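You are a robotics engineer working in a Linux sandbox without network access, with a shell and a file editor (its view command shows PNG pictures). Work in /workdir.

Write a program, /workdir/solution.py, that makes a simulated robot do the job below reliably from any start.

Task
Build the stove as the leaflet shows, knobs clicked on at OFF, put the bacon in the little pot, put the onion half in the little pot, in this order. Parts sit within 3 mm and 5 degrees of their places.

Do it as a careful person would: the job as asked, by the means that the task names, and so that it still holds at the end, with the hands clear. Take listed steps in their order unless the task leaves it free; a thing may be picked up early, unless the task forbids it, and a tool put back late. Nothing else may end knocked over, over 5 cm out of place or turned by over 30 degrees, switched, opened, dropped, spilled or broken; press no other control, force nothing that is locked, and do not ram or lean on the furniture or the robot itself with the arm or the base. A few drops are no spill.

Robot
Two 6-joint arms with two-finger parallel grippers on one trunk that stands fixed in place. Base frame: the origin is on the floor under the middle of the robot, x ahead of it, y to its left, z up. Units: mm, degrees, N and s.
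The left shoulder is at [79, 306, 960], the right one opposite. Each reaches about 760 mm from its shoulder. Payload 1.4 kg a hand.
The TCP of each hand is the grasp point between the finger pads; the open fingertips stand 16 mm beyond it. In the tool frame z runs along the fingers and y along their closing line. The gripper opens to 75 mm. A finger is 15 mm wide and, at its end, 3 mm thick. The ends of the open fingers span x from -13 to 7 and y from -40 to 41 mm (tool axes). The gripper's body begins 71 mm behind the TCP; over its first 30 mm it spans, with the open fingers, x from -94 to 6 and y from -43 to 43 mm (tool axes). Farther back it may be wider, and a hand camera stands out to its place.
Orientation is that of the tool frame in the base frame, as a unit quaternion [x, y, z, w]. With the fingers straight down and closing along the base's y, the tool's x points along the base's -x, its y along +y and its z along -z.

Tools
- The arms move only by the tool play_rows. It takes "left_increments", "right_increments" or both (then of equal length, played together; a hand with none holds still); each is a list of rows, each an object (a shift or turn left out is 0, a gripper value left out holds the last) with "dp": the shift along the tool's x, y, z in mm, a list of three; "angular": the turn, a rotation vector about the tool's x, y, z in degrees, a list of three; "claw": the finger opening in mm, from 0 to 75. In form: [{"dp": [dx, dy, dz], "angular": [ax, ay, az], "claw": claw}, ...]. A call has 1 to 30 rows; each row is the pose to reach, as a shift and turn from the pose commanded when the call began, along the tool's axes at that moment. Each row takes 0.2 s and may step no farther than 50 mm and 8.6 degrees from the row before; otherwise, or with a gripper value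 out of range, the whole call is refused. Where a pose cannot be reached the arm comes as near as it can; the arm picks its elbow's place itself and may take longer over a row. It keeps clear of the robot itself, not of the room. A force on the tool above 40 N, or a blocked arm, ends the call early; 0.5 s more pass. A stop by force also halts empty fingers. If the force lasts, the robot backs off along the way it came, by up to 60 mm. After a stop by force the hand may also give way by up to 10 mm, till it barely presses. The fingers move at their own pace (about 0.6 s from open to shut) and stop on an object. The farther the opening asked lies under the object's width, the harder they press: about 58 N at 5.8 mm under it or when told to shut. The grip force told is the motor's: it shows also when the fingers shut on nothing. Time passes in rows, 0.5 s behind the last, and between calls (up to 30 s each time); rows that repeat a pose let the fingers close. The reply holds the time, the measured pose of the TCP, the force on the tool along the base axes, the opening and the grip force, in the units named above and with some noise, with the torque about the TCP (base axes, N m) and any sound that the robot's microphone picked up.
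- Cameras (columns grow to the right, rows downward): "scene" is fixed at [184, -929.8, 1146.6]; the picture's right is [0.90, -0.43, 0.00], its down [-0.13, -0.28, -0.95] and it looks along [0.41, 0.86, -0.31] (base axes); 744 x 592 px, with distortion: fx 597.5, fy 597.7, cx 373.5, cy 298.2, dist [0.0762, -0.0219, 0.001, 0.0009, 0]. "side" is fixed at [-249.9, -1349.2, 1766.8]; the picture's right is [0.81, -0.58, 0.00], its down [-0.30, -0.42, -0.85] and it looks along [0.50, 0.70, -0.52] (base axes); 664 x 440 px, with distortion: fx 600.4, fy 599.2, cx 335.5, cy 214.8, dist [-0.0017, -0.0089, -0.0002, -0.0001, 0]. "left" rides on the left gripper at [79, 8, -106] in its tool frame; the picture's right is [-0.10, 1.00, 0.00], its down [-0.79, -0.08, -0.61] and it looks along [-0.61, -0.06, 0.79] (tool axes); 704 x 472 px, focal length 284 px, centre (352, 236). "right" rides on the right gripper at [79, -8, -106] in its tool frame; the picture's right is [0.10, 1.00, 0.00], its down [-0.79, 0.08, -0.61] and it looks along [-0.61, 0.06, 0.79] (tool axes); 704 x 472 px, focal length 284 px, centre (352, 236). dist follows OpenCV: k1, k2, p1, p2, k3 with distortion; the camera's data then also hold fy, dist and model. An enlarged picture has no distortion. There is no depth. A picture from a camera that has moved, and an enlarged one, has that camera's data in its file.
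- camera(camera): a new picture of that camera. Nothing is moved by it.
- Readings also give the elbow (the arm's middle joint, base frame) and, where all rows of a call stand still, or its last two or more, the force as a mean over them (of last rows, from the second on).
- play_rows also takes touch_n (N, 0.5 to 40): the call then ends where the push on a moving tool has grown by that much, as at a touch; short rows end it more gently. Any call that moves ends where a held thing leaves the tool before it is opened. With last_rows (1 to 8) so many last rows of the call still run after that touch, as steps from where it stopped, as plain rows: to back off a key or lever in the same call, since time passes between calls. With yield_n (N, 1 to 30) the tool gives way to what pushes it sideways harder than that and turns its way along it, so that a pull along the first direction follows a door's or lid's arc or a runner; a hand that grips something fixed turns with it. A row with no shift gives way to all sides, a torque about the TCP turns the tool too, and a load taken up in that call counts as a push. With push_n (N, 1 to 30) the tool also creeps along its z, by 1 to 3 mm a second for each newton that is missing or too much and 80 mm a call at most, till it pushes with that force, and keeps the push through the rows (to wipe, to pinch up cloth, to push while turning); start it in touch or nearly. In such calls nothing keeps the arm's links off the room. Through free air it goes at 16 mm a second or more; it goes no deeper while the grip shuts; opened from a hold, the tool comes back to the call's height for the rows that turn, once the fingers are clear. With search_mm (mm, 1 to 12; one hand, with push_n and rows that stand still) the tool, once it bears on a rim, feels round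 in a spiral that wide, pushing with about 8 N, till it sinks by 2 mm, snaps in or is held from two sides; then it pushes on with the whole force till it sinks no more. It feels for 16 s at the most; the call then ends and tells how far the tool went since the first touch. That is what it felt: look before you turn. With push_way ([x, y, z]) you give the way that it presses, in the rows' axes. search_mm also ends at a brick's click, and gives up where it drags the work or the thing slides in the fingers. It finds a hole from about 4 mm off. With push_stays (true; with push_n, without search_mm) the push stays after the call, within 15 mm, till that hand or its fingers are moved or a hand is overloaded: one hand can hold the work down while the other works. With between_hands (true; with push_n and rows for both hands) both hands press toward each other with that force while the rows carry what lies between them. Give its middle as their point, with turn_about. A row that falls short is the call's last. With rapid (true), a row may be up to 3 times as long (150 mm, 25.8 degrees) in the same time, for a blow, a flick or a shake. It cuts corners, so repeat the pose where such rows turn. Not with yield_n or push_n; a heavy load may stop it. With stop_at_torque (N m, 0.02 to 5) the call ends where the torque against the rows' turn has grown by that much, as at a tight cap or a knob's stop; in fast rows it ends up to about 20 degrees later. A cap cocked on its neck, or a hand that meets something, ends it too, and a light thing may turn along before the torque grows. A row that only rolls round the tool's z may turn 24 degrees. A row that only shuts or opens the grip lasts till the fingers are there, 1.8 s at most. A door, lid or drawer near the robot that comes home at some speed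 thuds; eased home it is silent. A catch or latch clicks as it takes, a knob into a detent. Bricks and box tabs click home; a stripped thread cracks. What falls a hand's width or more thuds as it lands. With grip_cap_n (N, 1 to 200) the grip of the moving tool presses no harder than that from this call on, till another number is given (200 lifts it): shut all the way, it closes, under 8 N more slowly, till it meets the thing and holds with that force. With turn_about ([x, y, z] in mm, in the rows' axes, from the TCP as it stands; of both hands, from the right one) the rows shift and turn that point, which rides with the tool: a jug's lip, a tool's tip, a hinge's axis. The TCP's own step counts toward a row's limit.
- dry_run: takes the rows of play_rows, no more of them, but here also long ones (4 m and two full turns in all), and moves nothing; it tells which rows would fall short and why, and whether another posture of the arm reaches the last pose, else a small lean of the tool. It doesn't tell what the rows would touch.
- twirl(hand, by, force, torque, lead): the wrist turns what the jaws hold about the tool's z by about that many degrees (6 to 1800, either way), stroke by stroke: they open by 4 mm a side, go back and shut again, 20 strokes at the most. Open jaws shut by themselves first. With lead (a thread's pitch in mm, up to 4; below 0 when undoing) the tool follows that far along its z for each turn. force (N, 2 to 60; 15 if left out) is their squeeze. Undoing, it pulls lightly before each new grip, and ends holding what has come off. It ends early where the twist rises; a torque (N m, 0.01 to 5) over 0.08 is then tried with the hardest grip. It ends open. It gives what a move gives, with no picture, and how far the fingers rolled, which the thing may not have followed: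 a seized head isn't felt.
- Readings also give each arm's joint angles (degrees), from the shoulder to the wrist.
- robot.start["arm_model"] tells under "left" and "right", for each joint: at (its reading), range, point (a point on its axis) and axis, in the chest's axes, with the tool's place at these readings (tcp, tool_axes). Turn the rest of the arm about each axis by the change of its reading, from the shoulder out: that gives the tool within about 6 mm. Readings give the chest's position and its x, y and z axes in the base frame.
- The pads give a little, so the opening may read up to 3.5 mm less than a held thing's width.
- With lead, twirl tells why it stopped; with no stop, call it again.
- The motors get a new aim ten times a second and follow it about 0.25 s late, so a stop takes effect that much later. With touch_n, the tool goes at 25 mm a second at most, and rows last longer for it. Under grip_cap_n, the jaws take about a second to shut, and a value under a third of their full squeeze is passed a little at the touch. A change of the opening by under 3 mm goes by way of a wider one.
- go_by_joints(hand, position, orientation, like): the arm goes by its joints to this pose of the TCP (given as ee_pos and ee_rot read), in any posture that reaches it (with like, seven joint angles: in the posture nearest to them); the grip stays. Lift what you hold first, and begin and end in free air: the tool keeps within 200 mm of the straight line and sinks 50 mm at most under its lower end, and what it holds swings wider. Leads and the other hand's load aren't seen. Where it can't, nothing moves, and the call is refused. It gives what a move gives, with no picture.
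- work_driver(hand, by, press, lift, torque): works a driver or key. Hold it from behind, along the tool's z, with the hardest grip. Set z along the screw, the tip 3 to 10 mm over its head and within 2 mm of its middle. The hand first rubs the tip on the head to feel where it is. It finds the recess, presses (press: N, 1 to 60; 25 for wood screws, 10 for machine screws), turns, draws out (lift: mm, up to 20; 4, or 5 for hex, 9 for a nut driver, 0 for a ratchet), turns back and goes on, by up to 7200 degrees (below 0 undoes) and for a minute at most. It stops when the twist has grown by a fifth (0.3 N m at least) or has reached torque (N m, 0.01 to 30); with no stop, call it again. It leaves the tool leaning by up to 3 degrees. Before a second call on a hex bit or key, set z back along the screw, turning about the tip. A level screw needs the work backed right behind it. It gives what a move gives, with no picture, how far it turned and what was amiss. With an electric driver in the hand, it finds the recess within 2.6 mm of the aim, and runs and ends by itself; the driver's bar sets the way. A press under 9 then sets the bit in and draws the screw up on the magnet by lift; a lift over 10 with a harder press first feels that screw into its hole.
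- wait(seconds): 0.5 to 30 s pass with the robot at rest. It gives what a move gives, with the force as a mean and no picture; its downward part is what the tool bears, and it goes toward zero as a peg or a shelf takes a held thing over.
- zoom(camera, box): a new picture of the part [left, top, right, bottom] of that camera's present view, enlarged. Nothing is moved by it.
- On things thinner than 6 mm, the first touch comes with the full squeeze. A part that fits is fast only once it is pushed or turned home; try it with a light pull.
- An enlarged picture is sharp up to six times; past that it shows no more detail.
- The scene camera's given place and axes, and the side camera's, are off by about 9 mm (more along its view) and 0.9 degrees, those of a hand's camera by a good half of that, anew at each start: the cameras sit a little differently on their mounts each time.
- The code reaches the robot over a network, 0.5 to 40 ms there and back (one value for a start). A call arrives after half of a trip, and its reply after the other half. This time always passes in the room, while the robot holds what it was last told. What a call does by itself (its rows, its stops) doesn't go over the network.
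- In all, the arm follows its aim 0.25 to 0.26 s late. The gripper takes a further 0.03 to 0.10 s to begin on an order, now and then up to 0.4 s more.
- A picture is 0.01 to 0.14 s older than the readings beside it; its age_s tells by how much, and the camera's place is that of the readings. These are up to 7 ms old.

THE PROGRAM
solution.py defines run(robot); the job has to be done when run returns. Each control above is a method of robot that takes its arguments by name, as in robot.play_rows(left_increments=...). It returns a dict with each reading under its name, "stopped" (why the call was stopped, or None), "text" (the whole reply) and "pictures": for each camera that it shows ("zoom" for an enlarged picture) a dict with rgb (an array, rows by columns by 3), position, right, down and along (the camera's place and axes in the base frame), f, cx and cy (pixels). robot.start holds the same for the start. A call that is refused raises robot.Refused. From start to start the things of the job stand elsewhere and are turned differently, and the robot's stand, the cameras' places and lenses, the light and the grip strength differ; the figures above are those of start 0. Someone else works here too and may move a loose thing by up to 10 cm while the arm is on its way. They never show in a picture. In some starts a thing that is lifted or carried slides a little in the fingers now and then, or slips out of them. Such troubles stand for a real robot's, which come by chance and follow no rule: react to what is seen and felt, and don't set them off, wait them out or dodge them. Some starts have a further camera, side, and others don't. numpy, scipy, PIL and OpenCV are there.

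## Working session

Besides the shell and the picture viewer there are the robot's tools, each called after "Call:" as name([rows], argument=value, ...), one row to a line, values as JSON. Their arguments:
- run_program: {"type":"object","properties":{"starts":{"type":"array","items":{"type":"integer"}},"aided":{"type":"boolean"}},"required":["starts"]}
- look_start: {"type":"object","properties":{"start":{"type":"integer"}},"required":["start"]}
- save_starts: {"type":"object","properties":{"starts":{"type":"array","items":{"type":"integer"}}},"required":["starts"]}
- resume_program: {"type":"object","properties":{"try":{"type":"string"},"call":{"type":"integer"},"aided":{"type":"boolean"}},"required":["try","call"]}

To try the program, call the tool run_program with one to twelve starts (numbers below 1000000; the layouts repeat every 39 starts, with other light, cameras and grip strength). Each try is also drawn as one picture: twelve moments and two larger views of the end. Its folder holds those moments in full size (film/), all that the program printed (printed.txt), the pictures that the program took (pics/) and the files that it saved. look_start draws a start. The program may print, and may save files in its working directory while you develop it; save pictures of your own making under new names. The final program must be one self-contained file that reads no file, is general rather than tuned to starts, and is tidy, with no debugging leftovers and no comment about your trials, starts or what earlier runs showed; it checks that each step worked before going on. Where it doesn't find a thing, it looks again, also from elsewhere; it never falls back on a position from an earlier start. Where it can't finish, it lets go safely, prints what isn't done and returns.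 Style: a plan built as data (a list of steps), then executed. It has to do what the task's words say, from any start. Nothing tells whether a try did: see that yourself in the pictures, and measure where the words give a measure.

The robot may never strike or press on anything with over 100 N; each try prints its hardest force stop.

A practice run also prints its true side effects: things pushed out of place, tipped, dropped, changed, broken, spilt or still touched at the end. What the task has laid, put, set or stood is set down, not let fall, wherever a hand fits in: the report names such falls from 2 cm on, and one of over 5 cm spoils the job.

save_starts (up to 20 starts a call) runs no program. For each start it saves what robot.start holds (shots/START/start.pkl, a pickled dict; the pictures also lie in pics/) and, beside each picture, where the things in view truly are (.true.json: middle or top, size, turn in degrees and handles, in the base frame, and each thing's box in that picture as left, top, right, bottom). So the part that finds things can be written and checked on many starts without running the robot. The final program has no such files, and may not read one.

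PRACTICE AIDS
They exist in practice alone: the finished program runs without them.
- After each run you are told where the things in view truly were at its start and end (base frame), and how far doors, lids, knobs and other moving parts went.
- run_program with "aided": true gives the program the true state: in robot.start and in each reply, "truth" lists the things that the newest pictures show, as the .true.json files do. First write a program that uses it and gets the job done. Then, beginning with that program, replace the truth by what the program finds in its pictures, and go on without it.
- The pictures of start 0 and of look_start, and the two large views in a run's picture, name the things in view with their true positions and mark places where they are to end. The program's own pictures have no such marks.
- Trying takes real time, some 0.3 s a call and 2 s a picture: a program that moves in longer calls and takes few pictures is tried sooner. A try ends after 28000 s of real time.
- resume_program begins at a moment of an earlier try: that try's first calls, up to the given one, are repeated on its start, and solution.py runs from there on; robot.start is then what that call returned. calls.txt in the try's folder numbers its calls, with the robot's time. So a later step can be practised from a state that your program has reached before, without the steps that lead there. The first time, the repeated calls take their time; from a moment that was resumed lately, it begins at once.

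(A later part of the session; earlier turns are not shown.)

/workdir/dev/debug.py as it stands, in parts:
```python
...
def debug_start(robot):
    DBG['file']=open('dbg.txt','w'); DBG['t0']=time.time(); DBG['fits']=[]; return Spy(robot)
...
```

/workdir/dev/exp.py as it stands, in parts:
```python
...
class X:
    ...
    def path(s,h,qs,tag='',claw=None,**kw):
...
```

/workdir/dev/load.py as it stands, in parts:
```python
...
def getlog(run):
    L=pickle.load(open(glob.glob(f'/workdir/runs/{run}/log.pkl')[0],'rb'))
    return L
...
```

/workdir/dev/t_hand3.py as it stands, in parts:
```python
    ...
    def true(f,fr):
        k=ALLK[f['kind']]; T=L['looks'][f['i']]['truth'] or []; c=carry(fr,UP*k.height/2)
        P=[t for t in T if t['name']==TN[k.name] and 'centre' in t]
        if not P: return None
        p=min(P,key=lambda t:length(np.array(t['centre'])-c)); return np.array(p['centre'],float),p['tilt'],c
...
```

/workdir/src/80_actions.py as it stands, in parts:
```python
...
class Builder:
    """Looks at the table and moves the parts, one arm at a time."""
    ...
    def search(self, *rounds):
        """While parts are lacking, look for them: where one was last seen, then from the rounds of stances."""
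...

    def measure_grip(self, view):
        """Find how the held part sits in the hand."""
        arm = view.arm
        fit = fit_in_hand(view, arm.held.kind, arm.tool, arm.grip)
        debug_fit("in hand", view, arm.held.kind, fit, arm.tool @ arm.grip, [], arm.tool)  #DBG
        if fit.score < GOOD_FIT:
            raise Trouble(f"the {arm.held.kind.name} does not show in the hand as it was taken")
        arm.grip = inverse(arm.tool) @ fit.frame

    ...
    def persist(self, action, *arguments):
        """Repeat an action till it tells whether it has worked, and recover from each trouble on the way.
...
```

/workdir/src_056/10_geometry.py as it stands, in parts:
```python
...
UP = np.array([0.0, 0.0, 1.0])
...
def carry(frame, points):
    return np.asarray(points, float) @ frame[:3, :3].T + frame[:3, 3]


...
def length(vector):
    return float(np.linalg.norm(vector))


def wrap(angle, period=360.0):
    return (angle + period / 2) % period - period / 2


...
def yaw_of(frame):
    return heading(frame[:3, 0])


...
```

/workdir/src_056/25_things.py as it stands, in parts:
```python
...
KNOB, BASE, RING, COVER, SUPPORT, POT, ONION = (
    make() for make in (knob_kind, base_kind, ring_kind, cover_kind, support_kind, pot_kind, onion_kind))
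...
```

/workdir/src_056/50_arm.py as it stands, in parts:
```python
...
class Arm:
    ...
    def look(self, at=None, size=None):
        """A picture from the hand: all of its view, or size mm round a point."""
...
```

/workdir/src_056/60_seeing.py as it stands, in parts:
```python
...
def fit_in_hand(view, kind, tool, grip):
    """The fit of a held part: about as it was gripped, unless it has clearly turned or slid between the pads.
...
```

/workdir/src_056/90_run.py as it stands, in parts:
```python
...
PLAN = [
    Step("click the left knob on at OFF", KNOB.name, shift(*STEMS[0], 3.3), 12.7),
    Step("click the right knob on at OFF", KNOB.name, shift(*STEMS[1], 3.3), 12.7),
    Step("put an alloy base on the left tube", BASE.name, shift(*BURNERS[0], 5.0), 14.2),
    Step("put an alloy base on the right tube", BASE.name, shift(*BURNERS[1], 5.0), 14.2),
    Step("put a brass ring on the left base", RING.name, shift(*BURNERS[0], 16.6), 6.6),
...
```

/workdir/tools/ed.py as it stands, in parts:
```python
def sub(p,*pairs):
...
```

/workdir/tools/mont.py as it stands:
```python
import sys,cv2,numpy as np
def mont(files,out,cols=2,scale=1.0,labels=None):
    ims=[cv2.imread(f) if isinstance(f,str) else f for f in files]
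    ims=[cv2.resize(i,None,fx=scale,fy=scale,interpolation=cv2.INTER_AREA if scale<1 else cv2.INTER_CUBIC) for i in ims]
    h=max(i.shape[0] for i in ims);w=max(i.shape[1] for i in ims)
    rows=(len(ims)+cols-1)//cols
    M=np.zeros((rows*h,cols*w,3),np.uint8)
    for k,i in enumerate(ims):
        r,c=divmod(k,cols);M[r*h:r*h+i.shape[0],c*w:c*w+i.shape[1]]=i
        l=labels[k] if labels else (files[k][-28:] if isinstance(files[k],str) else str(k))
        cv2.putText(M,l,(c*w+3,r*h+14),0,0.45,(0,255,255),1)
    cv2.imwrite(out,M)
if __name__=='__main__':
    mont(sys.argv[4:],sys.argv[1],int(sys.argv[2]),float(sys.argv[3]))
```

Call:
run_program(starts=[558,559,560,561,562,563,564,565,566,567,568,569])

```text
start 558: the program ran to its end; ended at 654 s after 292 calls; force stops 0; side effects: none; picture: runs/056_start558/film.png
truly, at the start (base frame, mm): table stove middle [435.0, 125.0, 775.0], turned -90.0 degrees; alloy ring base middle [305.0, 441.0, 758.0], turned 3.0 degrees; brass flame ring middle [514.0, 337.0, 755.0], turned -106.0 degrees; black flame cover middle [370.0, -98.0, 756.0], turned -90.0 degrees; pan support middle [277.0, 570.0, 771.0], turned -103.0 degrees; alloy ring base middle [266.0, 207.0, 749.0], turned -135.0 degrees; brass flame ring middle [273.0, 78.0, 746.0], turned -61.0 degrees; black flame cover middle [258.0, -65.0, 756.0], turned -15.0 degrees; pan support middle [441.0, 516.0, 774.0], turned 92.0 degrees; little pot middle [468.0, -238.0, 777.0], turned -90.0 degrees; stove knob middle [258.0, -147.0, 762.0], turned -82.0 degrees; stove knob middle [343.0, -178.0, 762.0], turned -90.0 degrees; bacon middle [222.0, -203.0, 753.0], turned 89.0 degrees; little pot top [468.0, -238.0, 753.0], turned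 90.0 degrees; onion half middle [353.0, -318.0, 763.0], turned 160.0 degrees; stove grate board middle [400.0, 440.0, 759.0], turned -90.0 degrees
truly, at the end (base frame, mm): table stove middle [435.0, 125.0, 775.0], turned -90.0 degrees; alloy ring base middle [463.0, 208.0, 806.0], turned -47.0 degrees; brass flame ring middle [463.0, 43.0, 815.0], turned -137.0 degrees; black flame cover middle [461.0, 208.0, 823.0], turned -50.0 degrees; pan support middle [464.0, 208.0, 817.0], turned -180.0 degrees; alloy ring base middle [463.0, 44.0, 806.0], turned -165.0 degrees; brass flame ring middle [462.0, 208.0, 815.0], turned 10.0 degrees; black flame cover middle [463.0, 43.0, 823.0], turned 25.0 degrees; pan support middle [463.0, 44.0, 817.0], turned 0.0 degrees; little pot middle [462.0, 44.0, 870.0], turned -90.0 degrees; stove knob middle [359.0, 170.0, 809.0], turned -88.0 degrees; stove knob middle [359.0, 80.0, 809.0], turned -89.0 degrees; bacon middle [431.0, 52.0, 859.0], turned -110.0 degrees; little pot top [462.0, 44.0, 846.0], turned 90.0 degrees; onion half middle [478.0, 47.0, 860.0], turned -140.0 degrees; stove grate board middle [400.0, 440.0, 759.0], turned -90.0 degrees
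the knob is not where it was

start 559: the program ran to its end; ended at 636 s after 288 calls; force stops 0; side effects: none; picture: runs/056_start559/film.png
truly, at the start (base frame, mm): table stove middle [470.0, 79.0, 775.0], turned 89.0 degrees; alloy ring base middle [293.0, 335.0, 758.0], turned 44.0 degrees; brass flame ring middle [405.0, 302.0, 755.0], turned -180.0 degrees; black flame cover middle [368.0, -164.0, 756.0], turned 76.0 degrees; pan support middle [308.0, 520.0, 771.0], turned -169.0 degrees; alloy ring base middle [309.0, -1.0, 749.0], turned -101.0 degrees; brass flame ring middle [285.0, -112.0, 752.0], turned 149.0 degrees; black flame cover middle [512.0, -148.0, 756.0], turned -90.0 degrees; pan support middle [503.0, 526.0, 773.0], turned -143.0 degrees; little pot middle [528.0, -380.0, 776.0], turned -65.0 degrees; stove knob middle [268.0, -290.0, 753.0], turned 15.0 degrees; stove knob middle [413.0, -237.0, 762.0], turned -107.0 degrees; bacon middle [318.0, -367.0, 762.0], turned 91.0 degrees; little pot top [528.0, -375.0, 752.0], turned 115.0 degrees; onion half middle [390.0, -346.0, 763.0], turned 0.0 degrees; stove grate board middle [450.0, 390.0, 759.0], turned -90.0 degrees
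truly, at the end (base frame, mm): table stove middle [470.0, 79.0, 775.0], turned 89.0 degrees; alloy ring base middle [443.0, 162.0, 806.0], turned -7.0 degrees; brass flame ring middle [443.0, 162.0, 815.0], turned 159.0 degrees; black flame cover middle [440.0, -2.0, 823.0], turned 85.0 degrees; pan support middle [440.0, -1.0, 817.0], turned 89.0 degrees; alloy ring base middle [440.0, -2.0, 806.0], turned -83.0 degrees; brass flame ring middle [440.0, -2.0, 815.0], turned -174.0 degrees; black flame cover middle [443.0, 162.0, 823.0], turned -62.0 degrees; pan support middle [443.0, 163.0, 817.0], turned 179.0 degrees; little pot middle [444.0, 161.0, 870.0], turned 88.0 degrees; stove knob middle [545.0, 33.0, 809.0], turned 89.0 degrees; stove knob middle [547.0, 123.0, 809.0], turned 88.0 degrees; bacon middle [417.0, 169.0, 859.0], turned 160.0 degrees; little pot top [444.0, 161.0, 846.0], turned -92.0 degrees; onion half middle [464.0, 183.0, 860.0], turned 101.0 degrees; stove grate board middle [450.0, 390.0, 759.0], turned -90.0 degrees

start 560: the program ran to its end; ended at 611 s after 293 calls; force stops 0; side effects: onion half was let fall 2 cm into its place; picture: runs/056_start560/film.png
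truly, at the start (base frame, mm): table stove middle [535.0, 125.0, 775.0], turned -90.0 degrees; alloy ring base middle [366.0, 278.0, 749.0], turned -99.0 degrees; brass flame ring middle [589.0, 332.0, 755.0], turned -6.0 degrees; black flame cover middle [470.0, -98.0, 756.0], turned -90.0 degrees; pan support middle [412.0, 498.0, 774.0], turned -45.0 degrees; alloy ring base middle [360.0, 185.0, 749.0], turned 157.0 degrees; brass flame ring middle [377.0, -161.0, 755.0], turned -4.0 degrees; black flame cover middle [362.0, 53.0, 747.0], turned -12.0 degrees; pan support middle [583.0, 543.0, 774.0], turned 85.0 degrees; little pot middle [568.0, -238.0, 777.0], turned -90.0 degrees; stove knob middle [295.0, -82.0, 753.0], turned -161.0 degrees; stove knob middle [443.0, -178.0, 762.0], turned -90.0 degrees; bacon middle [377.0, -225.0, 762.0], turned -161.0 degrees; little pot top [568.0, -238.0, 753.0], turned 90.0 degrees; onion half middle [448.0, -265.0, 763.0], turned -90.0 degrees; little pot board middle [500.0, -190.0, 759.0], turned -90.0 degrees
truly, at the end (base frame, mm): table stove middle [535.0, 125.0, 775.0], turned -90.0 degrees; alloy ring base middle [563.0, 44.0, 806.0], turned -60.0 degrees; brass flame ring middle [564.0, 43.0, 815.0], turned -49.0 degrees; black flame cover middle [563.0, 206.0, 823.0], turned -61.0 degrees; pan support middle [562.0, 208.0, 817.0], turned -90.0 degrees; alloy ring base middle [563.0, 207.0, 806.0], turned 167.0 degrees; brass flame ring middle [563.0, 206.0, 815.0], turned 35.0 degrees; black flame cover middle [564.0, 43.0, 823.0], turned -3.0 degrees; pan support middle [563.0, 44.0, 817.0], turned 0.0 degrees; little pot middle [563.0, 41.0, 870.0], turned -90.0 degrees; stove knob middle [459.0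, 170.0, 809.0], turned -92.0 degrees; stove knob middle [459.0, 80.0, 809.0], turned -91.0 degrees; bacon middle [572.0, 16.0, 859.0], turned -149.0 degrees; little pot top [563.0, 41.0, 846.0], turned 90.0 degrees; onion half middle [585.0, 62.0, 860.0], turned -41.0 degrees; stove grate board middle [500.0, 440.0, 759.0], turned -90.0 degrees
the brass ring is not where it was
the little pot does not sit right

start 561: the program ran to its end; ended at 581 s after 278 calls; force stops 0; side effects: none; picture: runs/056_start561/film.png
truly, at the start (base frame, mm): table stove middle [485.0, 225.0, 775.0], turned -90.0 degrees; alloy ring base middle [353.0, 511.0, 758.0], turned -96.0 degrees; brass flame ring middle [572.0, 437.0, 755.0], turned 118.0 degrees; black flame cover middle [302.0, 146.0, 747.0], turned 104.0 degrees; pan support middle [354.0, 630.0, 774.0], turned -178.0 degrees; alloy ring base middle [427.0, 455.0, 758.0], turned -90.0 degrees; brass flame ring middle [314.0, 303.0, 746.0], turned 30.0 degrees; black flame cover middle [551.0, 2.0, 756.0], turned -62.0 degrees; pan support middle [520.0, 696.0, 771.0], turned -14.0 degrees; little pot middle [518.0, -138.0, 777.0], turned -90.0 degrees; stove knob middle [273.0, 44.0, 753.0], turned 9.0 degrees; stove knob middle [413.0, -12.0, 762.0], turned 18.0 degrees; bacon middle [299.0, -148.0, 762.0], turned 92.0 degrees; little pot top [518.0, -138.0, 753.0], turned 90.0 degrees; onion half middle [401.0, -100.0, 763.0], turned -75.0 degrees; little pot board middle [450.0, -90.0, 759.0], turned -90.0 degrees
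truly, at the end (base frame, mm): table stove middle [485.0, 225.0, 775.0], turned -90.0 degrees; alloy ring base middle [513.0, 307.0, 806.0], turned -136.0 degrees; brass flame ring middle [514.0, 144.0, 815.0], turned 153.0 degrees; black flame cover middle [513.0, 306.0, 823.0], turned 154.0 degrees; pan support middle [513.0, 308.0, 817.0], turned -180.0 degrees; alloy ring base middle [513.0, 144.0, 806.0], turned -129.0 degrees; brass flame ring middle [513.0, 307.0, 815.0], turned -10.0 degrees; black flame cover middle [513.0, 143.0, 823.0], turned 8.0 degrees; pan support middle [513.0, 143.0, 817.0], turned -90.0 degrees; little pot middle [514.0, 142.0, 870.0], turned -89.0 degrees; stove knob middle [409.0, 180.0, 809.0], turned -90.0 degrees; stove knob middle [409.0, 270.0, 809.0], turned -89.0 degrees; bacon middle [485.0, 150.0, 859.0], turned 159.0 degrees; little pot top [514.0, 142.0, 846.0], turned 91.0 degrees; onion half middle [533.0, 137.0, 860.0], turned -45.0 degrees; stove grate board middle [450.0, 540.0, 759.0], turned -90.0 degrees
the left arm did not get there: stopped in row 11 (left hand): the held thing left the tool; the commanded pose is now the measured one

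start 562: the program ran to its end; ended at 782 s after 372 calls; force stops 0; side effects: none; picture: runs/056_start562/film.png
truly, at the start (base frame, mm): table stove middle [435.0, 125.0, 775.0], turned -90.0 degrees; alloy ring base middle [335.0, 356.0, 758.0], turned 56.0 degrees; brass flame ring middle [259.0, 184.0, 746.0], turned -121.0 degrees; black flame cover middle [265.0, -379.0, 747.0], turned 12.0 degrees; pan support middle [289.0, 511.0, 774.0], turned -44.0 degrees; alloy ring base middle [265.0, 76.0, 749.0], turned -79.0 degrees; brass flame ring middle [522.0, -102.0, 755.0], turned -14.0 degrees; black flame cover middle [391.0, -150.0, 756.0], turned -179.0 degrees; pan support middle [447.0, 514.0, 774.0], turned -44.0 degrees; little pot middle [486.0, -295.0, 777.0], turned 39.0 degrees; stove knob middle [219.0, -217.0, 753.0], turned 105.0 degrees; stove knob middle [324.0, -160.0, 762.0], turned -8.0 degrees; bacon middle [278.0, -248.0, 762.0], turned 44.0 degrees; little pot top [486.0, -295.0, 753.0], turned -141.0 degrees; onion half middle [348.0, -265.0, 763.0], turned -90.0 degrees; little pot board middle [400.0, -190.0, 759.0], turned -90.0 degrees
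truly, at the end (base frame, mm): table stove middle [435.0, 125.0, 775.0], turned -90.0 degrees; alloy ring base middle [464.0, 43.0, 806.0], turned 17.0 degrees; brass flame ring middle [464.0, 207.0, 815.0], turned -51.0 degrees; black flame cover middle [464.0, 42.0, 823.0], turned -7.0 degrees; pan support middle [464.0, 208.0, 817.0], turned -90.0 degrees; alloy ring base middle [463.0, 207.0, 806.0], turned -19.0 degrees; brass flame ring middle [464.0, 42.0, 815.0], turned 27.0 degrees; black flame cover middle [464.0, 207.0, 823.0], turned -138.0 degrees; pan support middle [464.0, 44.0, 817.0], turned -90.0 degrees; little pot middle [463.0, 43.0, 870.0], turned 90.0 degrees; stove knob middle [359.0, 80.0, 809.0], turned -89.0 degrees; stove knob middle [359.0, 170.0, 809.0], turned -92.0 degrees; bacon middle [445.0, 25.0, 859.0], turned 38.0 degrees; little pot top [463.0, 43.0, 846.0], turned -90.0 degrees; onion half middle [477.0, 55.0, 860.0], turned 10.0 degrees; stove grate board middle [379.0, 454.0, 759.0], turned -89.0 degrees
the fingers did not get round the knob
the little pot does not sit right
the little pot does not sit right
the fingers did not get round the onion half

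start 563: the program ran to its end; ended at 524 s after 259 calls; force stops 0; side effects: none; picture: runs/056_start563/film.png
truly, at the start (base frame, mm): table stove middle [443.0, 224.0, 775.0], turned -89.0 degrees; alloy ring base middle [320.0, 489.0, 758.0], turned 32.0 degrees; brass flame ring middle [418.0, 441.0, 755.0], turned 165.0 degrees; black flame cover middle [404.0, 9.0, 756.0], turned -81.0 degrees; pan support middle [284.0, 657.0, 772.0], turned -167.0 degrees; alloy ring base middle [240.0, 287.0, 749.0], turned 91.0 degrees; brass flame ring middle [241.0, -234.0, 751.0], turned -76.0 degrees; black flame cover middle [492.0, -4.0, 756.0], turned -77.0 degrees; pan support middle [470.0, 598.0, 774.0], turned -45.0 degrees; little pot middle [468.0, -138.0, 777.0], turned -90.0 degrees; stove knob middle [220.0, -99.0, 753.0], turned 27.0 degrees; stove knob middle [361.0, -110.0, 762.0], turned 143.0 degrees; bacon middle [278.0, -165.0, 762.0], turned -78.0 degrees; little pot top [468.0, -138.0, 753.0], turned 90.0 degrees; onion half middle [343.0, -197.0, 763.0], turned -169.0 degrees; little pot board middle [400.0, -90.0, 759.0], turned -90.0 degrees
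truly, at the end (base frame, mm): table stove middle [443.0, 224.0, 775.0], turned -89.0 degrees; alloy ring base middle [469.0, 307.0, 806.0], turned 3.0 degrees; brass flame ring middle [468.0, 307.0, 815.0], turned 136.0 degrees; black flame cover middle [468.0, 307.0, 823.0], turned -19.0 degrees; pan support middle [470.0, 307.0, 817.0], turned 91.0 degrees; alloy ring base middle [472.0, 143.0, 806.0], turned 142.0 degrees; brass flame ring middle [472.0, 144.0, 815.0], turned 7.0 degrees; black flame cover middle [471.0, 143.0, 823.0], turned -56.0 degrees; pan support middle [472.0, 144.0, 817.0], turned -89.0 degrees; little pot middle [473.0, 143.0, 870.0], turned -89.0 degrees; stove knob middle [368.0, 178.0, 809.0], turned -90.0 degrees; stove knob middle [366.0, 268.0, 809.0], turned -88.0 degrees; bacon middle [446.0, 150.0, 859.0], turned -20.0 degrees; little pot top [473.0, 143.0, 846.0], turned 91.0 degrees; onion half middle [492.0, 139.0, 860.0], turned -130.0 degrees; stove grate board middle [400.0, 540.0, 759.0], turned -90.0 degrees

start 564: the program ran to its end; ended at 767 s after 336 calls; force stops 0; side effects: none; picture: runs/056_start564/film.png
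truly, at the start (base frame, mm): table stove middle [485.0, 225.0, 775.0], turned -90.0 degrees; alloy ring base middle [294.0, 446.0, 758.0], turned 39.0 degrees; brass flame ring middle [489.0, 429.0, 755.0], turned -180.0 degrees; black flame cover middle [313.0, 127.0, 747.0], turned 6.0 degrees; pan support middle [324.0, 623.0, 774.0], turned -60.0 degrees; alloy ring base middle [312.0, 239.0, 749.0], turned -156.0 degrees; brass flame ring middle [332.0, 2.0, 755.0], turned -90.0 degrees; black flame cover middle [548.0, 14.0, 756.0], turned -90.0 degrees; pan support middle [501.0, 629.0, 774.0], turned -4.0 degrees; little pot middle [540.0, -162.0, 777.0], turned 106.0 degrees; stove knob middle [267.0, -77.0, 753.0], turned 44.0 degrees; stove knob middle [408.0, -96.0, 762.0], turned 80.0 degrees; bacon middle [312.0, -193.0, 762.0], turned -178.0 degrees; little pot top [540.0, -162.0, 753.0], turned -74.0 degrees; onion half middle [305.0, -286.0, 754.0], turned 115.0 degrees; stove grate board middle [450.0, 540.0, 759.0], turned -90.0 degrees
truly, at the end (base frame, mm): table stove middle [485.0, 225.0, 775.0], turned -90.0 degrees; alloy ring base middle [512.0, 307.0, 806.0], turned 0.0 degrees; brass flame ring middle [512.0, 144.0, 815.0], turned 100.0 degrees; black flame cover middle [513.0, 307.0, 823.0], turned 66.0 degrees; pan support middle [512.0, 308.0, 817.0], turned -90.0 degrees; alloy ring base middle [513.0, 144.0, 806.0], turned -135.0 degrees; brass flame ring middle [513.0, 307.0, 815.0], turned -41.0 degrees; black flame cover middle [511.0, 143.0, 823.0], turned -80.0 degrees; pan support middle [512.0, 144.0, 817.0], turned -90.0 degrees; little pot middle [512.0, 144.0, 870.0], turned 90.0 degrees; stove knob middle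 [409.0, 180.0, 809.0], turned -90.0 degrees; stove knob middle [409.0, 270.0, 809.0], turned -88.0 degrees; bacon middle [487.0, 150.0, 859.0], turned 160.0 degrees; little pot top [512.0, 144.0, 846.0], turned -90.0 degrees; onion half middle [532.0, 138.0, 860.0], turned 165.0 degrees; stove grate board middle [450.0, 540.0, 759.0], turned -90.0 degrees
truly, parts that move: green mailer front wall turns from 90 (shut) to 0 (open) degrees: 0 at the start, 0 to 0 on the way, 0 at the end
the fingers did not close on the black cover
the black cover is not where it was
the little pot does not sit right
the fingers did not get round the bacon

start 565: the program ran to its end; ended at 667 s after 306 calls; force stops 0; side effects: none; picture: runs/056_start565/film.png
truly, at the start (base frame, mm): table stove middle [435.0, 225.0, 775.0], turned -90.0 degrees; alloy ring base middle [279.0, 424.0, 758.0], turned 113.0 degrees; brass flame ring middle [449.0, 440.0, 755.0], turned -132.0 degrees; black flame cover middle [267.0, 39.0, 756.0], turned 122.0 degrees; pan support middle [280.0, 668.0, 772.0], turned -119.0 degrees; alloy ring base middle [266.0, 269.0, 749.0], turned -10.0 degrees; brass flame ring middle [270.0, 159.0, 746.0], turned -79.0 degrees; black flame cover middle [494.0, 10.0, 756.0], turned 112.0 degrees; pan support middle [470.0, 598.0, 774.0], turned -45.0 degrees; little pot middle [468.0, -138.0, 777.0], turned -90.0 degrees; stove knob middle [286.0, -122.0, 762.0], turned -115.0 degrees; stove knob middle [364.0, -47.0, 762.0], turned 103.0 degrees; bacon middle [315.0, -235.0, 759.0], turned 42.0 degrees; little pot top [468.0, -138.0, 753.0], turned 90.0 degrees; onion half middle [364.0, -165.0, 763.0], turned 165.0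 degrees; little pot board middle [400.0, -90.0, 759.0], turned -90.0 degrees
truly, at the end (base frame, mm): table stove middle [435.0, 225.0, 775.0], turned -90.0 degrees; alloy ring base middle [462.0, 307.0, 806.0], turned 64.0 degrees; brass flame ring middle [463.0, 143.0, 815.0], turned -172.0 degrees; black flame cover middle [463.0, 143.0, 823.0], turned 173.0 degrees; pan support middle [462.0, 308.0, 817.0], turned -90.0 degrees; alloy ring base middle [463.0, 144.0, 806.0], turned -50.0 degrees; brass flame ring middle [462.0, 307.0, 815.0], turned 1.0 degrees; black flame cover middle [462.0, 307.0, 823.0], turned 143.0 degrees; pan support middle [463.0, 144.0, 817.0], turned -90.0 degrees; little pot middle [465.0, 143.0, 870.0], turned -90.0 degrees; stove knob middle [359.0, 270.0, 809.0], turned -90.0 degrees; stove knob middle [359.0, 180.0, 809.0], turned -89.0 degrees; bacon middle [492.0, 136.0, 859.0], turned 70.0 degrees; little pot top [465.0, 143.0, 846.0], turned 90.0 degrees; onion half middle [448.0, 148.0, 860.0], turned -155.0 degrees; stove grate board middle [400.0, 540.0, 759.0], turned -90.0 degrees
the little pot does not sit right

start 566: the program ran to its end; ended at 602 s after 293 calls; force stops 0; side effects: none; picture: runs/056_start566/film.png
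truly, at the start (base frame, mm): table stove middle [443.0, 175.0, 775.0], turned 3.0 degrees; alloy ring base middle [314.0, 366.0, 749.0], turned 66.0 degrees; brass flame ring middle [514.0, 442.0, 755.0], turned 146.0 degrees; black flame cover middle [420.0, 2.0, 756.0], turned -90.0 degrees; pan support middle [327.0, 593.0, 774.0], turned -119.0 degrees; alloy ring base middle [427.0, 354.0, 749.0], turned 34.0 degrees; brass flame ring middle [362.0, -83.0, 755.0], turned 12.0 degrees; black flame cover middle [556.0, -59.0, 756.0], turned 5.0 degrees; pan support middle [520.0, 598.0, 774.0], turned -45.0 degrees; little pot middle [510.0, -247.0, 774.0], turned -50.0 degrees; stove knob middle [293.0, -58.0, 762.0], turned -153.0 degrees; stove knob middle [430.0, -74.0, 762.0], turned -130.0 degrees; bacon middle [258.0, -166.0, 755.0], turned 99.0 degrees; little pot top [510.0, -244.0, 750.0], turned 130.0 degrees; onion half middle [331.0, -279.0, 754.0], turned 173.0 degrees; little pot board middle [450.0, -90.0, 759.0], turned -90.0 degrees
truly, at the end (base frame, mm): table stove middle [443.0, 175.0, 775.0], turned 3.0 degrees; alloy ring base middle [359.0, 199.0, 806.0], turned 49.0 degrees; brass flame ring middle [360.0, 200.0, 815.0], turned 109.0 degrees; black flame cover middle [360.0, 200.0, 823.0], turned -54.0 degrees; pan support middle [359.0, 200.0, 817.0], turned -178.0 degrees; alloy ring base middle [523.0, 207.0, 806.0], turned 16.0 degrees; brass flame ring middle [523.0, 207.0, 815.0], turned 45.0 degrees; black flame cover middle [524.0, 207.0, 823.0], turned 19.0 degrees; pan support middle [523.0, 208.0, 817.0], turned -88.0 degrees; little pot middle [524.0, 206.0, 870.0], turned 3.0 degrees; stove knob middle [402.0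, 97.0, 809.0], turned 3.0 degrees; stove knob middle [492.0, 101.0, 809.0], turned 4.0 degrees; bacon middle [496.0, 214.0, 861.0], turned 169.0 degrees; little pot top [524.0, 206.0, 846.0], turned -177.0 degrees; onion half middle [543.0, 202.0, 860.0], turned -135.0 degrees; stove grate board middle [450.0, 540.0, 759.0], turned -90.0 degrees
the fingers did not close on the black cover
the black cover is not where it was

start 567: the program ran to its end; ended at 676 s after 319 calls; force stops 0; side effects: none; picture: runs/056_start567/film.png
truly, at the start (base frame, mm): table stove middle [535.0, 125.0, 775.0], turned -90.0 degrees; alloy ring base middle [364.0, 56.0, 749.0], turned 53.0 degrees; brass flame ring middle [600.0, 370.0, 755.0], turned -88.0 degrees; black flame cover middle [571.0, -97.0, 756.0], turned -54.0 degrees; pan support middle [409.0, 542.0, 774.0], turned -46.0 degrees; alloy ring base middle [324.0, 188.0, 749.0], turned 179.0 degrees; brass flame ring middle [346.0, -59.0, 752.0], turned -107.0 degrees; black flame cover middle [464.0, -256.0, 756.0], turned 180.0 degrees; pan support middle [580.0, 484.0, 774.0], turned -89.0 degrees; little pot middle [568.0, -238.0, 777.0], turned -90.0 degrees; stove knob middle [322.0, -205.0, 753.0], turned 121.0 degrees; stove knob middle [406.0, -154.0, 762.0], turned 130.0 degrees; bacon middle [378.0, -265.0, 762.0], turned -78.0 degrees; little pot top [568.0, -238.0, 753.0], turned 90.0 degrees; onion half middle [397.0, -338.0, 759.0], turned -98.0 degrees; stove grate board middle [500.0, 440.0, 759.0], turned -90.0 degrees
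truly, at the end (base frame, mm): table stove middle [535.0, 125.0, 775.0], turned -90.0 degrees; alloy ring base middle [564.0, 43.0, 806.0], turned 67.0 degrees; brass flame ring middle [564.0, 42.0, 815.0], turned -119.0 degrees; black flame cover middle [564.0, 42.0, 823.0], turned -53.0 degrees; pan support middle [563.0, 208.0, 817.0], turned -90.0 degrees; alloy ring base middle [563.0, 207.0, 806.0], turned 150.0 degrees; brass flame ring middle [563.0, 207.0, 815.0], turned -120.0 degrees; black flame cover middle [563.0, 208.0, 823.0], turned -160.0 degrees; pan support middle [563.0, 44.0, 817.0], turned -180.0 degrees; little pot middle [564.0, 43.0, 870.0], turned -90.0 degrees; stove knob middle [459.0, 80.0, 809.0], turned -89.0 degrees; stove knob middle [459.0, 170.0, 809.0], turned -94.0 degrees; bacon middle [570.0, 18.0, 859.0], turned -51.0 degrees; little pot top [564.0, 43.0, 846.0], turned 90.0 degrees; onion half middle [586.0, 62.0, 860.0], turned 28.0 degrees; stove grate board middle [500.0, 440.0, 759.0], turned -90.0 degrees
the left arm did not get there: stopped in row 12 (left hand): the held thing left the tool; the commanded pose is now the measured one
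the black cover is not where it was
the little pot does not sit right

start 568: the program ran to its end; ended at 580 s after 284 calls; force stops 0; side effects: none; picture: runs/056_start568/film.png
truly, at the start (base frame, mm): table stove middle [485.0, 275.0, 775.0], turned -90.0 degrees; alloy ring base middle [325.0, 378.0, 749.0], turned 113.0 degrees; brass flame ring middle [475.0, 512.0, 755.0], turned 31.0 degrees; black flame cover middle [420.0, 52.0, 756.0], turned -90.0 degrees; pan support middle [349.0, 673.0, 774.0], turned -47.0 degrees; alloy ring base middle [378.0, 523.0, 758.0], turned 42.0 degrees; brass flame ring middle [318.0, -227.0, 746.0], turned -50.0 degrees; black flame cover middle [512.0, 52.0, 756.0], turned -90.0 degrees; pan support middle [507.0, 669.0, 774.0], turned -47.0 degrees; little pot middle [536.0, -107.0, 777.0], turned 179.0 degrees; stove knob middle [270.0, -62.0, 753.0], turned -135.0 degrees; stove knob middle [369.0, -9.0, 762.0], turned 5.0 degrees; bacon middle [328.0, -115.0, 762.0], turned -78.0 degrees; little pot top [536.0, -107.0, 753.0], turned -1.0 degrees; onion half middle [412.0, -97.0, 763.0], turned 46.0 degrees; little pot board middle [450.0, -40.0, 759.0], turned -90.0 degrees
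truly, at the end (base frame, mm): table stove middle [485.0, 275.0, 775.0], turned -90.0 degrees; alloy ring base middle [513.0, 193.0, 806.0], turned 72.0 degrees; brass flame ring middle [514.0, 357.0, 815.0], turned 11.0 degrees; black flame cover middle [514.0, 357.0, 823.0], turned -51.0 degrees; pan support middle [512.0, 358.0, 817.0], turned -90.0 degrees; alloy ring base middle [513.0, 357.0, 806.0], turned 11.0 degrees; brass flame ring middle [513.0, 193.0, 815.0], turned 0.0 degrees; black flame cover middle [513.0, 193.0, 823.0], turned -71.0 degrees; pan support middle [512.0, 193.0, 817.0], turned -90.0 degrees; little pot middle [512.0, 193.0, 870.0], turned -90.0 degrees; stove knob middle [409.0, 320.0, 809.0], turned -88.0 degrees; stove knob middle [409.0, 230.0, 809.0], turned -92.0 degrees; bacon middle [483.0, 200.0, 859.0], turned -19.0 degrees; little pot top [512.0, 193.0, 846.0], turned 90.0 degrees; onion half middle [530.0, 189.0, 860.0], turned 76.0 degrees; stove grate board middle [435.0, 613.0, 759.0], turned -92.0 degrees
the knob is not where it was
the left arm did not get there: stopped in row 16 (left hand): the held thing left the tool; the commanded pose is now the measured one

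start 569: the program ran to its end; ended at 565 s after 258 calls; force stops 0; side effects: none; picture: runs/056_start569/film.png
truly, at the start (base frame, mm): table stove middle [435.0, 125.0, 775.0], turned -90.0 degrees; alloy ring base middle [282.0, 56.0, 749.0], turned -8.0 degrees; brass flame ring middle [395.0, 342.0, 755.0], turned -13.0 degrees; black flame cover middle [265.0, 187.0, 747.0], turned 134.0 degrees; pan support middle [292.0, 555.0, 773.0], turned 105.0 degrees; alloy ring base middle [233.0, 316.0, 756.0], turned 30.0 degrees; brass flame ring middle [350.0, -122.0, 755.0], turned 87.0 degrees; black flame cover middle [513.0, -106.0, 756.0], turned 147.0 degrees; pan support middle [471.0, 499.0, 774.0], turned -45.0 degrees; little pot middle [475.0, -290.0, 777.0], turned -70.0 degrees; stove knob middle [275.0, -178.0, 762.0], turned -90.0 degrees; stove knob middle [343.0, -178.0, 762.0], turned -90.0 degrees; bacon middle [225.0, -240.0, 759.0], turned 34.0 degrees; little pot top [475.0, -290.0, 753.0], turned 110.0 degrees; onion half middle [326.0, -311.0, 763.0], turned 95.0 degrees; little pot board middle [400.0, -190.0, 759.0], turned -90.0 degrees
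truly, at the end (base frame, mm): table stove middle [435.0, 125.0, 775.0], turned -90.0 degrees; alloy ring base middle [462.0, 207.0, 806.0], turned 102.0 degrees; brass flame ring middle [462.0, 42.0, 815.0], turned -53.0 degrees; black flame cover middle [463.0, 207.0, 823.0], turned -146.0 degrees; pan support middle [462.0, 207.0, 817.0], turned 0.0 degrees; alloy ring base middle [463.0, 42.0, 806.0], turned 60.0 degrees; brass flame ring middle [463.0, 207.0, 815.0], turned 127.0 degrees; black flame cover middle [462.0, 41.0, 823.0], turned 176.0 degrees; pan support middle [463.0, 43.0, 817.0], turned -90.0 degrees; little pot middle [462.0, 42.0, 870.0], turned -90.0 degrees; stove knob middle [359.0, 170.0, 809.0], turned -87.0 degrees; stove knob middle [359.0, 80.0, 809.0], turned -91.0 degrees; bacon middle [444.0, 62.0, 859.0], turned -69.0 degrees; little pot top [462.0, 42.0, 846.0], turned 90.0 degrees; onion half middle [485.0, 22.0, 860.0], turned 124.0 degrees; stove grate board middle [402.0, 441.0, 759.0], turned -90.0 degrees
```

```bash
cd /workdir; cat tools/lay.py; python - <<'EOF'
import glob,json
for s in (16,22):
    for f in sorted(glob.glob(f'shots/{s}/pics/*.true.json')):
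        T=json.load(open(f)); T=T.get('things',T) if isinstance(T,dict) else T
        print(s,f[-22:],[(t['name'],t.get('centre'),t.get('yaw')) for t in T if 'board' in t['name']])
EOF
```

```text
import json,glob,sys
def things(s):
    T={}
    for f in glob.glob(f'/workdir/shots/{s}/pics/*.true.json'):
        for t in json.load(open(f))['things']:
            if 'centre' in t: T[(t['name'],tuple(t['centre']))]=t
    return [t for k,t in sorted(T.items())]
if __name__=='__main__':
  sh={'alloy ring base':'A','bacon':'bac','black flame cover':'C','brass flame ring':'R','little pot':'pot','onion half':'oni','pan support':'P','stove knob':'K','table stove':'STOVE'}
  for s in range(int(sys.argv[1]),int(sys.argv[2])):
    print(s,' '.join(f"{sh[t['name']]}({t['centre'][0]:.0f},{t['centre'][1]:.0f},{t['centre'][2]:.0f}{'|y%d'%t['yaw'] if t['name'] in('table stove','little pot') else ''}{'|T%d'%t['tilt'] if t['tilt'] else ''})" for t in things(s) if t['name'] in sh))
16 ics/000_left.true.json [('little pot board', [400.0, -190.0, 759.0], -90.0)]
16 cs/000_right.true.json [('little pot board', [400.0, -190.0, 759.0], -90.0)]
16 cs/000_scene.true.json [('little pot board', [400.0, -190.0, 759.0], -90.0)]
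16 ics/000_side.true.json [('little pot board', [400.0, -190.0, 759.0], -90.0)]
22 ics/000_left.true.json [('stove grate board', [435.0, 613.0, 759.0], -92.0)]
22 cs/000_right.true.json [('stove grate board', [435.0, 613.0, 759.0], -92.0)]
22 cs/000_scene.true.json [('stove grate board', [435.0, 613.0, 759.0], -92.0)]
22 ics/000_side.true.json [('stove grate board', [435.0, 613.0, 759.0], -92.0)]
```

```bash
cd /workdir; ls -d runs/*_start{16,55,94,133,172,211,250,289,328,367,406,445,484,523} 2>/dev/null; grep -h "^board" runs/*_start{16,55,250}/dbg.txt 2>/dev/null; cat > dev/t_knob1.py <<'EOF'
exec(open('/workdir/dev/load.py').read())
import os
def T_of(l):
    T=l['truth']; return T.get('things',T) if isinstance(T,dict) else T
R=[]
for run in sorted(os.path.basename(p) for p in glob.glob('/workdir/runs/0[45]*') if os.path.exists(p+'/log.pkl')):
    L=getlog(run)
    if not L['looks'] or L['looks'][0]['truth'] is None: continue
    F=[f for f in L['fits'] if f['kind']==0]
    st=[t for l in L['looks'] for t in T_of(l) or [] if t['name']=='table stove' and 'yaw' in t][0]
    for j,f in enumerate(F):
        if f['what']!='check' or j<2 or F[j-1]['what']!='in hand': continue
        ins=[g for g in F[:j] if g['what']=='inspect'][-1]; hand=F[j-1]; sy=yaw_of(f['expected'])
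        def true(g):
            c=[t for t in T_of(L['looks'][g['i']]) if t['name']=='stove knob' and 'centre' in t]
            if not c: return np.nan
            t=min(c,key=lambda t:length(np.array(t['centre'])-carry(g['frame'],UP*13)))
            return wrap(t['yaw']-st['yaw']) if length(np.array(t['centre'])-carry(g['frame'],UP*13))<45 else np.nan
        est=lambda fr: wrap(yaw_of(fr)-sy)
        R.append((wrap(est(ins['frame'])-true(ins)),est(hand['expected'])-true(hand),est(hand['frame'])-true(hand),true(hand),true(f),est(f['frame'])-true(f),-np.degrees(np.arcsin(L['looks'][hand['i']]['tool'][2,0])),run))
    del L
A=np.array([r[:7] for r in R]); print(len(A))
print('cols: inspect err, in-hand prior err, in-hand fit err, true in hand, true final, check err, tilt')
print('mean',np.nanmean(A,0)); print('sd',np.nanstd(A,0))
for r in sorted(R,key=lambda r:-abs(r[4]))[:15]: print(np.array(r[:7]),r[7])
ok=~np.isnan(A).any(1); print(np.corrcoef(A[ok].T)[4])
EOF
export OMP_NUM_THREADS=1 OPENBLAS_NUM_THREADS=1; timeout 500 python dev/t_knob1.py
```

```text
runs/022_start55
runs/025_start16
runs/030_start55
runs/034_start94
runs/040_start250
board 0.55 [-58.93 328.65 -52.37]
board 0.45 [ -32.54 -315.13  -52.03]
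board 0.55 [-59.37 328.44 -51.28]
board 0.50 [ -32.   -315.49  -52.53]
board 0.55 [-59.43 328.57 -51.29]
board 0.52 [ -32.37 -315.74  -52.65]
board 0.52 [-59.31 328.26 -52.12]
board 0.46 [ -32.47 -315.75  -52.03]
104
cols: inspect err, in-hand prior err, in-hand fit err, true in hand, true final, check err, tilt
mean [ 0.1   0.05  0.11  0.   -0.29  0.35 17.03]
sd [ 0.57  0.89  1.24  0.97  1.28  1.38 18.14]
[-0.92 -2.88 -3.36  3.    3.    0.84 28.88] 047_start351
[-0.86 -1.21 -2.71  1.    3.   -0.99 16.41] 050_start491
[ 1.79  1.06  2.3  -1.   -3.    1.58 32.58] 050_start492
[-0.14 -0.26  1.91  0.   -3.    3.22  0.4 ] 055_start518
[ 0.41  0.31  1.23  0.   -2.    2.59  8.06] 047_start356
[ 0.95  0.18  0.94  0.   -2.    2.33 16.21] 047_start356
[-0.64 -0.47  1.4   1.   -2.    2.22  7.89] 047_start365
[ 0.74  0.82  1.92 -1.   -2.    2.38 21.69] 047_start365
[-1.14 -2.   -2.02  2.    2.    1.46 29.1 ] 048_start429
[ 0.87  1.22  1.44 -1.   -2.    1.77  7.92] 048_start434
[-0.26  1.85  1.83 -2.   -2.   -0.67  1.87] 048_start444
[-0.35 -0.6  -1.82  1.    2.   -1.69 28.32] 050_start468
[ 0.46  0.19  1.14  0.   -2.    1.55 16.05] 050_start474
[  0.91   0.79   1.83  -1.    -2.    -1.65 -10.03] 050_start492
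[ 0.58  0.52  1.76  0.   -2.    1.98 21.93] 050_start494
[-0.43 -0.52 -0.92  0.52  1.   -0.43  0.26]
```

```bash
cd /workdir; cat > dev/t_slippos.py <<'EOF'
import glob,re,pickle,numpy as np,os
for f in sorted(glob.glob('runs/0[3-5]*/dbg.txt')):
    if 'left the tool' not in open(f).read() or not os.path.exists(f[:-7]+'log.pkl'): continue
    C=pickle.load(open(f[:-7]+'log.pkl','rb'))['calls']
    for i,(n,kw,r) in enumerate(C):
        if 'left the tool' in (r.get('stopped') or ''):
            h='left' if 'left_increments' in kw else 'right'; p=[c for c in C[:i] if h+'_ee_pos' in c[2]][-1][2]
            d=np.array(r[h+'_ee_pos'])-p[h+'_ee_pos']
            print(f[5:-8],re.search(r'row \d+',r['stopped'])[0],'of',len(kw[h+'_increments']),'width %.0f dz %.0f dxy %.0f'%(p[h+'_width'],d[2],np.hypot(*d[:2])),r.get('heard'))
EOF
timeout 500 python dev/t_slippos.py
```

```text
030_start39 row 17 of 20 width 56 dz 104 dxy 228 None
030_start48 row 9 of 20 width 56 dz 105 dxy 10 None
032_start78 row 8 of 21 width 56 dz 93 dxy 12 None
034_start79 row 12 of 27 width 57 dz 103 dxy 28 None
034_start81 row 12 of 27 width 7 dz 142 dxy 10 None
034_start86 row 11 of 18 width 57 dz 97 dxy 28 None
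034_start91 row 10 of 19 width 57 dz 110 dxy 7 None
037_start68 row 10 of 22 width 56 dz 105 dxy 11 None
037_start68 row 10 of 27 width 7 dz 148 dxy 15 None
037_start68 row 11 of 25 width 7 dz 126 dxy 23 None
038_start167 row 9 of 24 width 56 dz 106 dxy 5 None
038_start196 row 9 of 19 width 56 dz 105 dxy 8 None
039_start162 row 12 of 25 width 55 dz 116 dxy 11 None
039_start196 row 9 of 19 width 57 dz 104 dxy 11 None
039_start196 row 9 of 18 width 50 dz 108 dxy 7 None
039_start196 row 9 of 27 width 7 dz 116 dxy 14 None
039_start196 row 13 of 27 width 7 dz 118 dxy 101 None
039_start197 row 9 of 25 width 57 dz 100 dxy 4 None
039_start197 row 10 of 14 width 50 dz 49 dxy 11 None
040_start241 row 11 of 27 width 7 dz 132 dxy 11 None
040_start250 row 9 of 22 width 55 dz 116 dxy 5 None
040_start250 row 12 of 27 width 7 dz 126 dxy 0 None
046_start325 row 9 of 22 width 5 dz 122 dxy 11 None
046_start325 row 8 of 22 width 6 dz 112 dxy 17 None
047_start341 row 12 of 23 width 50 dz 102 dxy 32 None
047_start357 row 12 of 27 width 7 dz 156 dxy 10 None
048_start431 row 11 of 21 width 55 dz 117 dxy 3 None
050_start468 row 12 of 25 width 5 dz 124 dxy 26 None
050_start481 row 10 of 25 width 50 dz 105 dxy 4 None
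050_start481 row 9 of 18 width 55 dz 110 dxy 10 None
051_start509 row 15 of 27 width 5 dz 187 dxy 8 None
051_start541 row 9 of 26 width 51 dz 110 dxy 8 None
053_start9 row 9 of 27 width 51 dz 114 dxy 11 None
054_start2 row 9 of 25 width 55 dz 111 dxy 5 None
054_start9 row 11 of 27 width 57 dz 144 dxy 6 None
054_start9 row 9 of 19 width 57 dz 97 dxy 9 None
055_start275 row 9 of 26 width 7 dz 118 dxy 5 None
055_start555 row 9 of 21 width 50 dz 102 dxy 9 None
```

```bash
cd /workdir/tools && python - <<'EOF'
from ed import sub
sub('80_actions.py',
 ('''    def measure_grip(self, view):
        """Find how the held part sits in the hand."""
        arm = view.arm
        fit = fit_in_hand(view, arm.held.kind, arm.tool, arm.grip)
''','''    def measure_grip(self, view):
        """Find how the held part sits in the hand. Which way a knob points shows well only in an enlarged picture."""
        arm = view.arm
        if arm.held.kind is KNOB:
            view = arm.look(carry(arm.tool @ arm.grip, UP * KNOB.height / 2), 2 * KNOB.radius + 50)
        fit = fit_in_hand(view, arm.held.kind, arm.tool, arm.grip)
'''))
EOF
cd /workdir; cat > dev/x_knob.py <<'EOF'
def _run(robot):
    robot=debug_start(robot); b=Builder(robot)
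    if not b.persist(b.survey): return
    for step in PLAN[:2]: b.persist(b.work_on,step)
EOF
python tools/build.py dev/x_knob.py
```

```text
2373 lines
```

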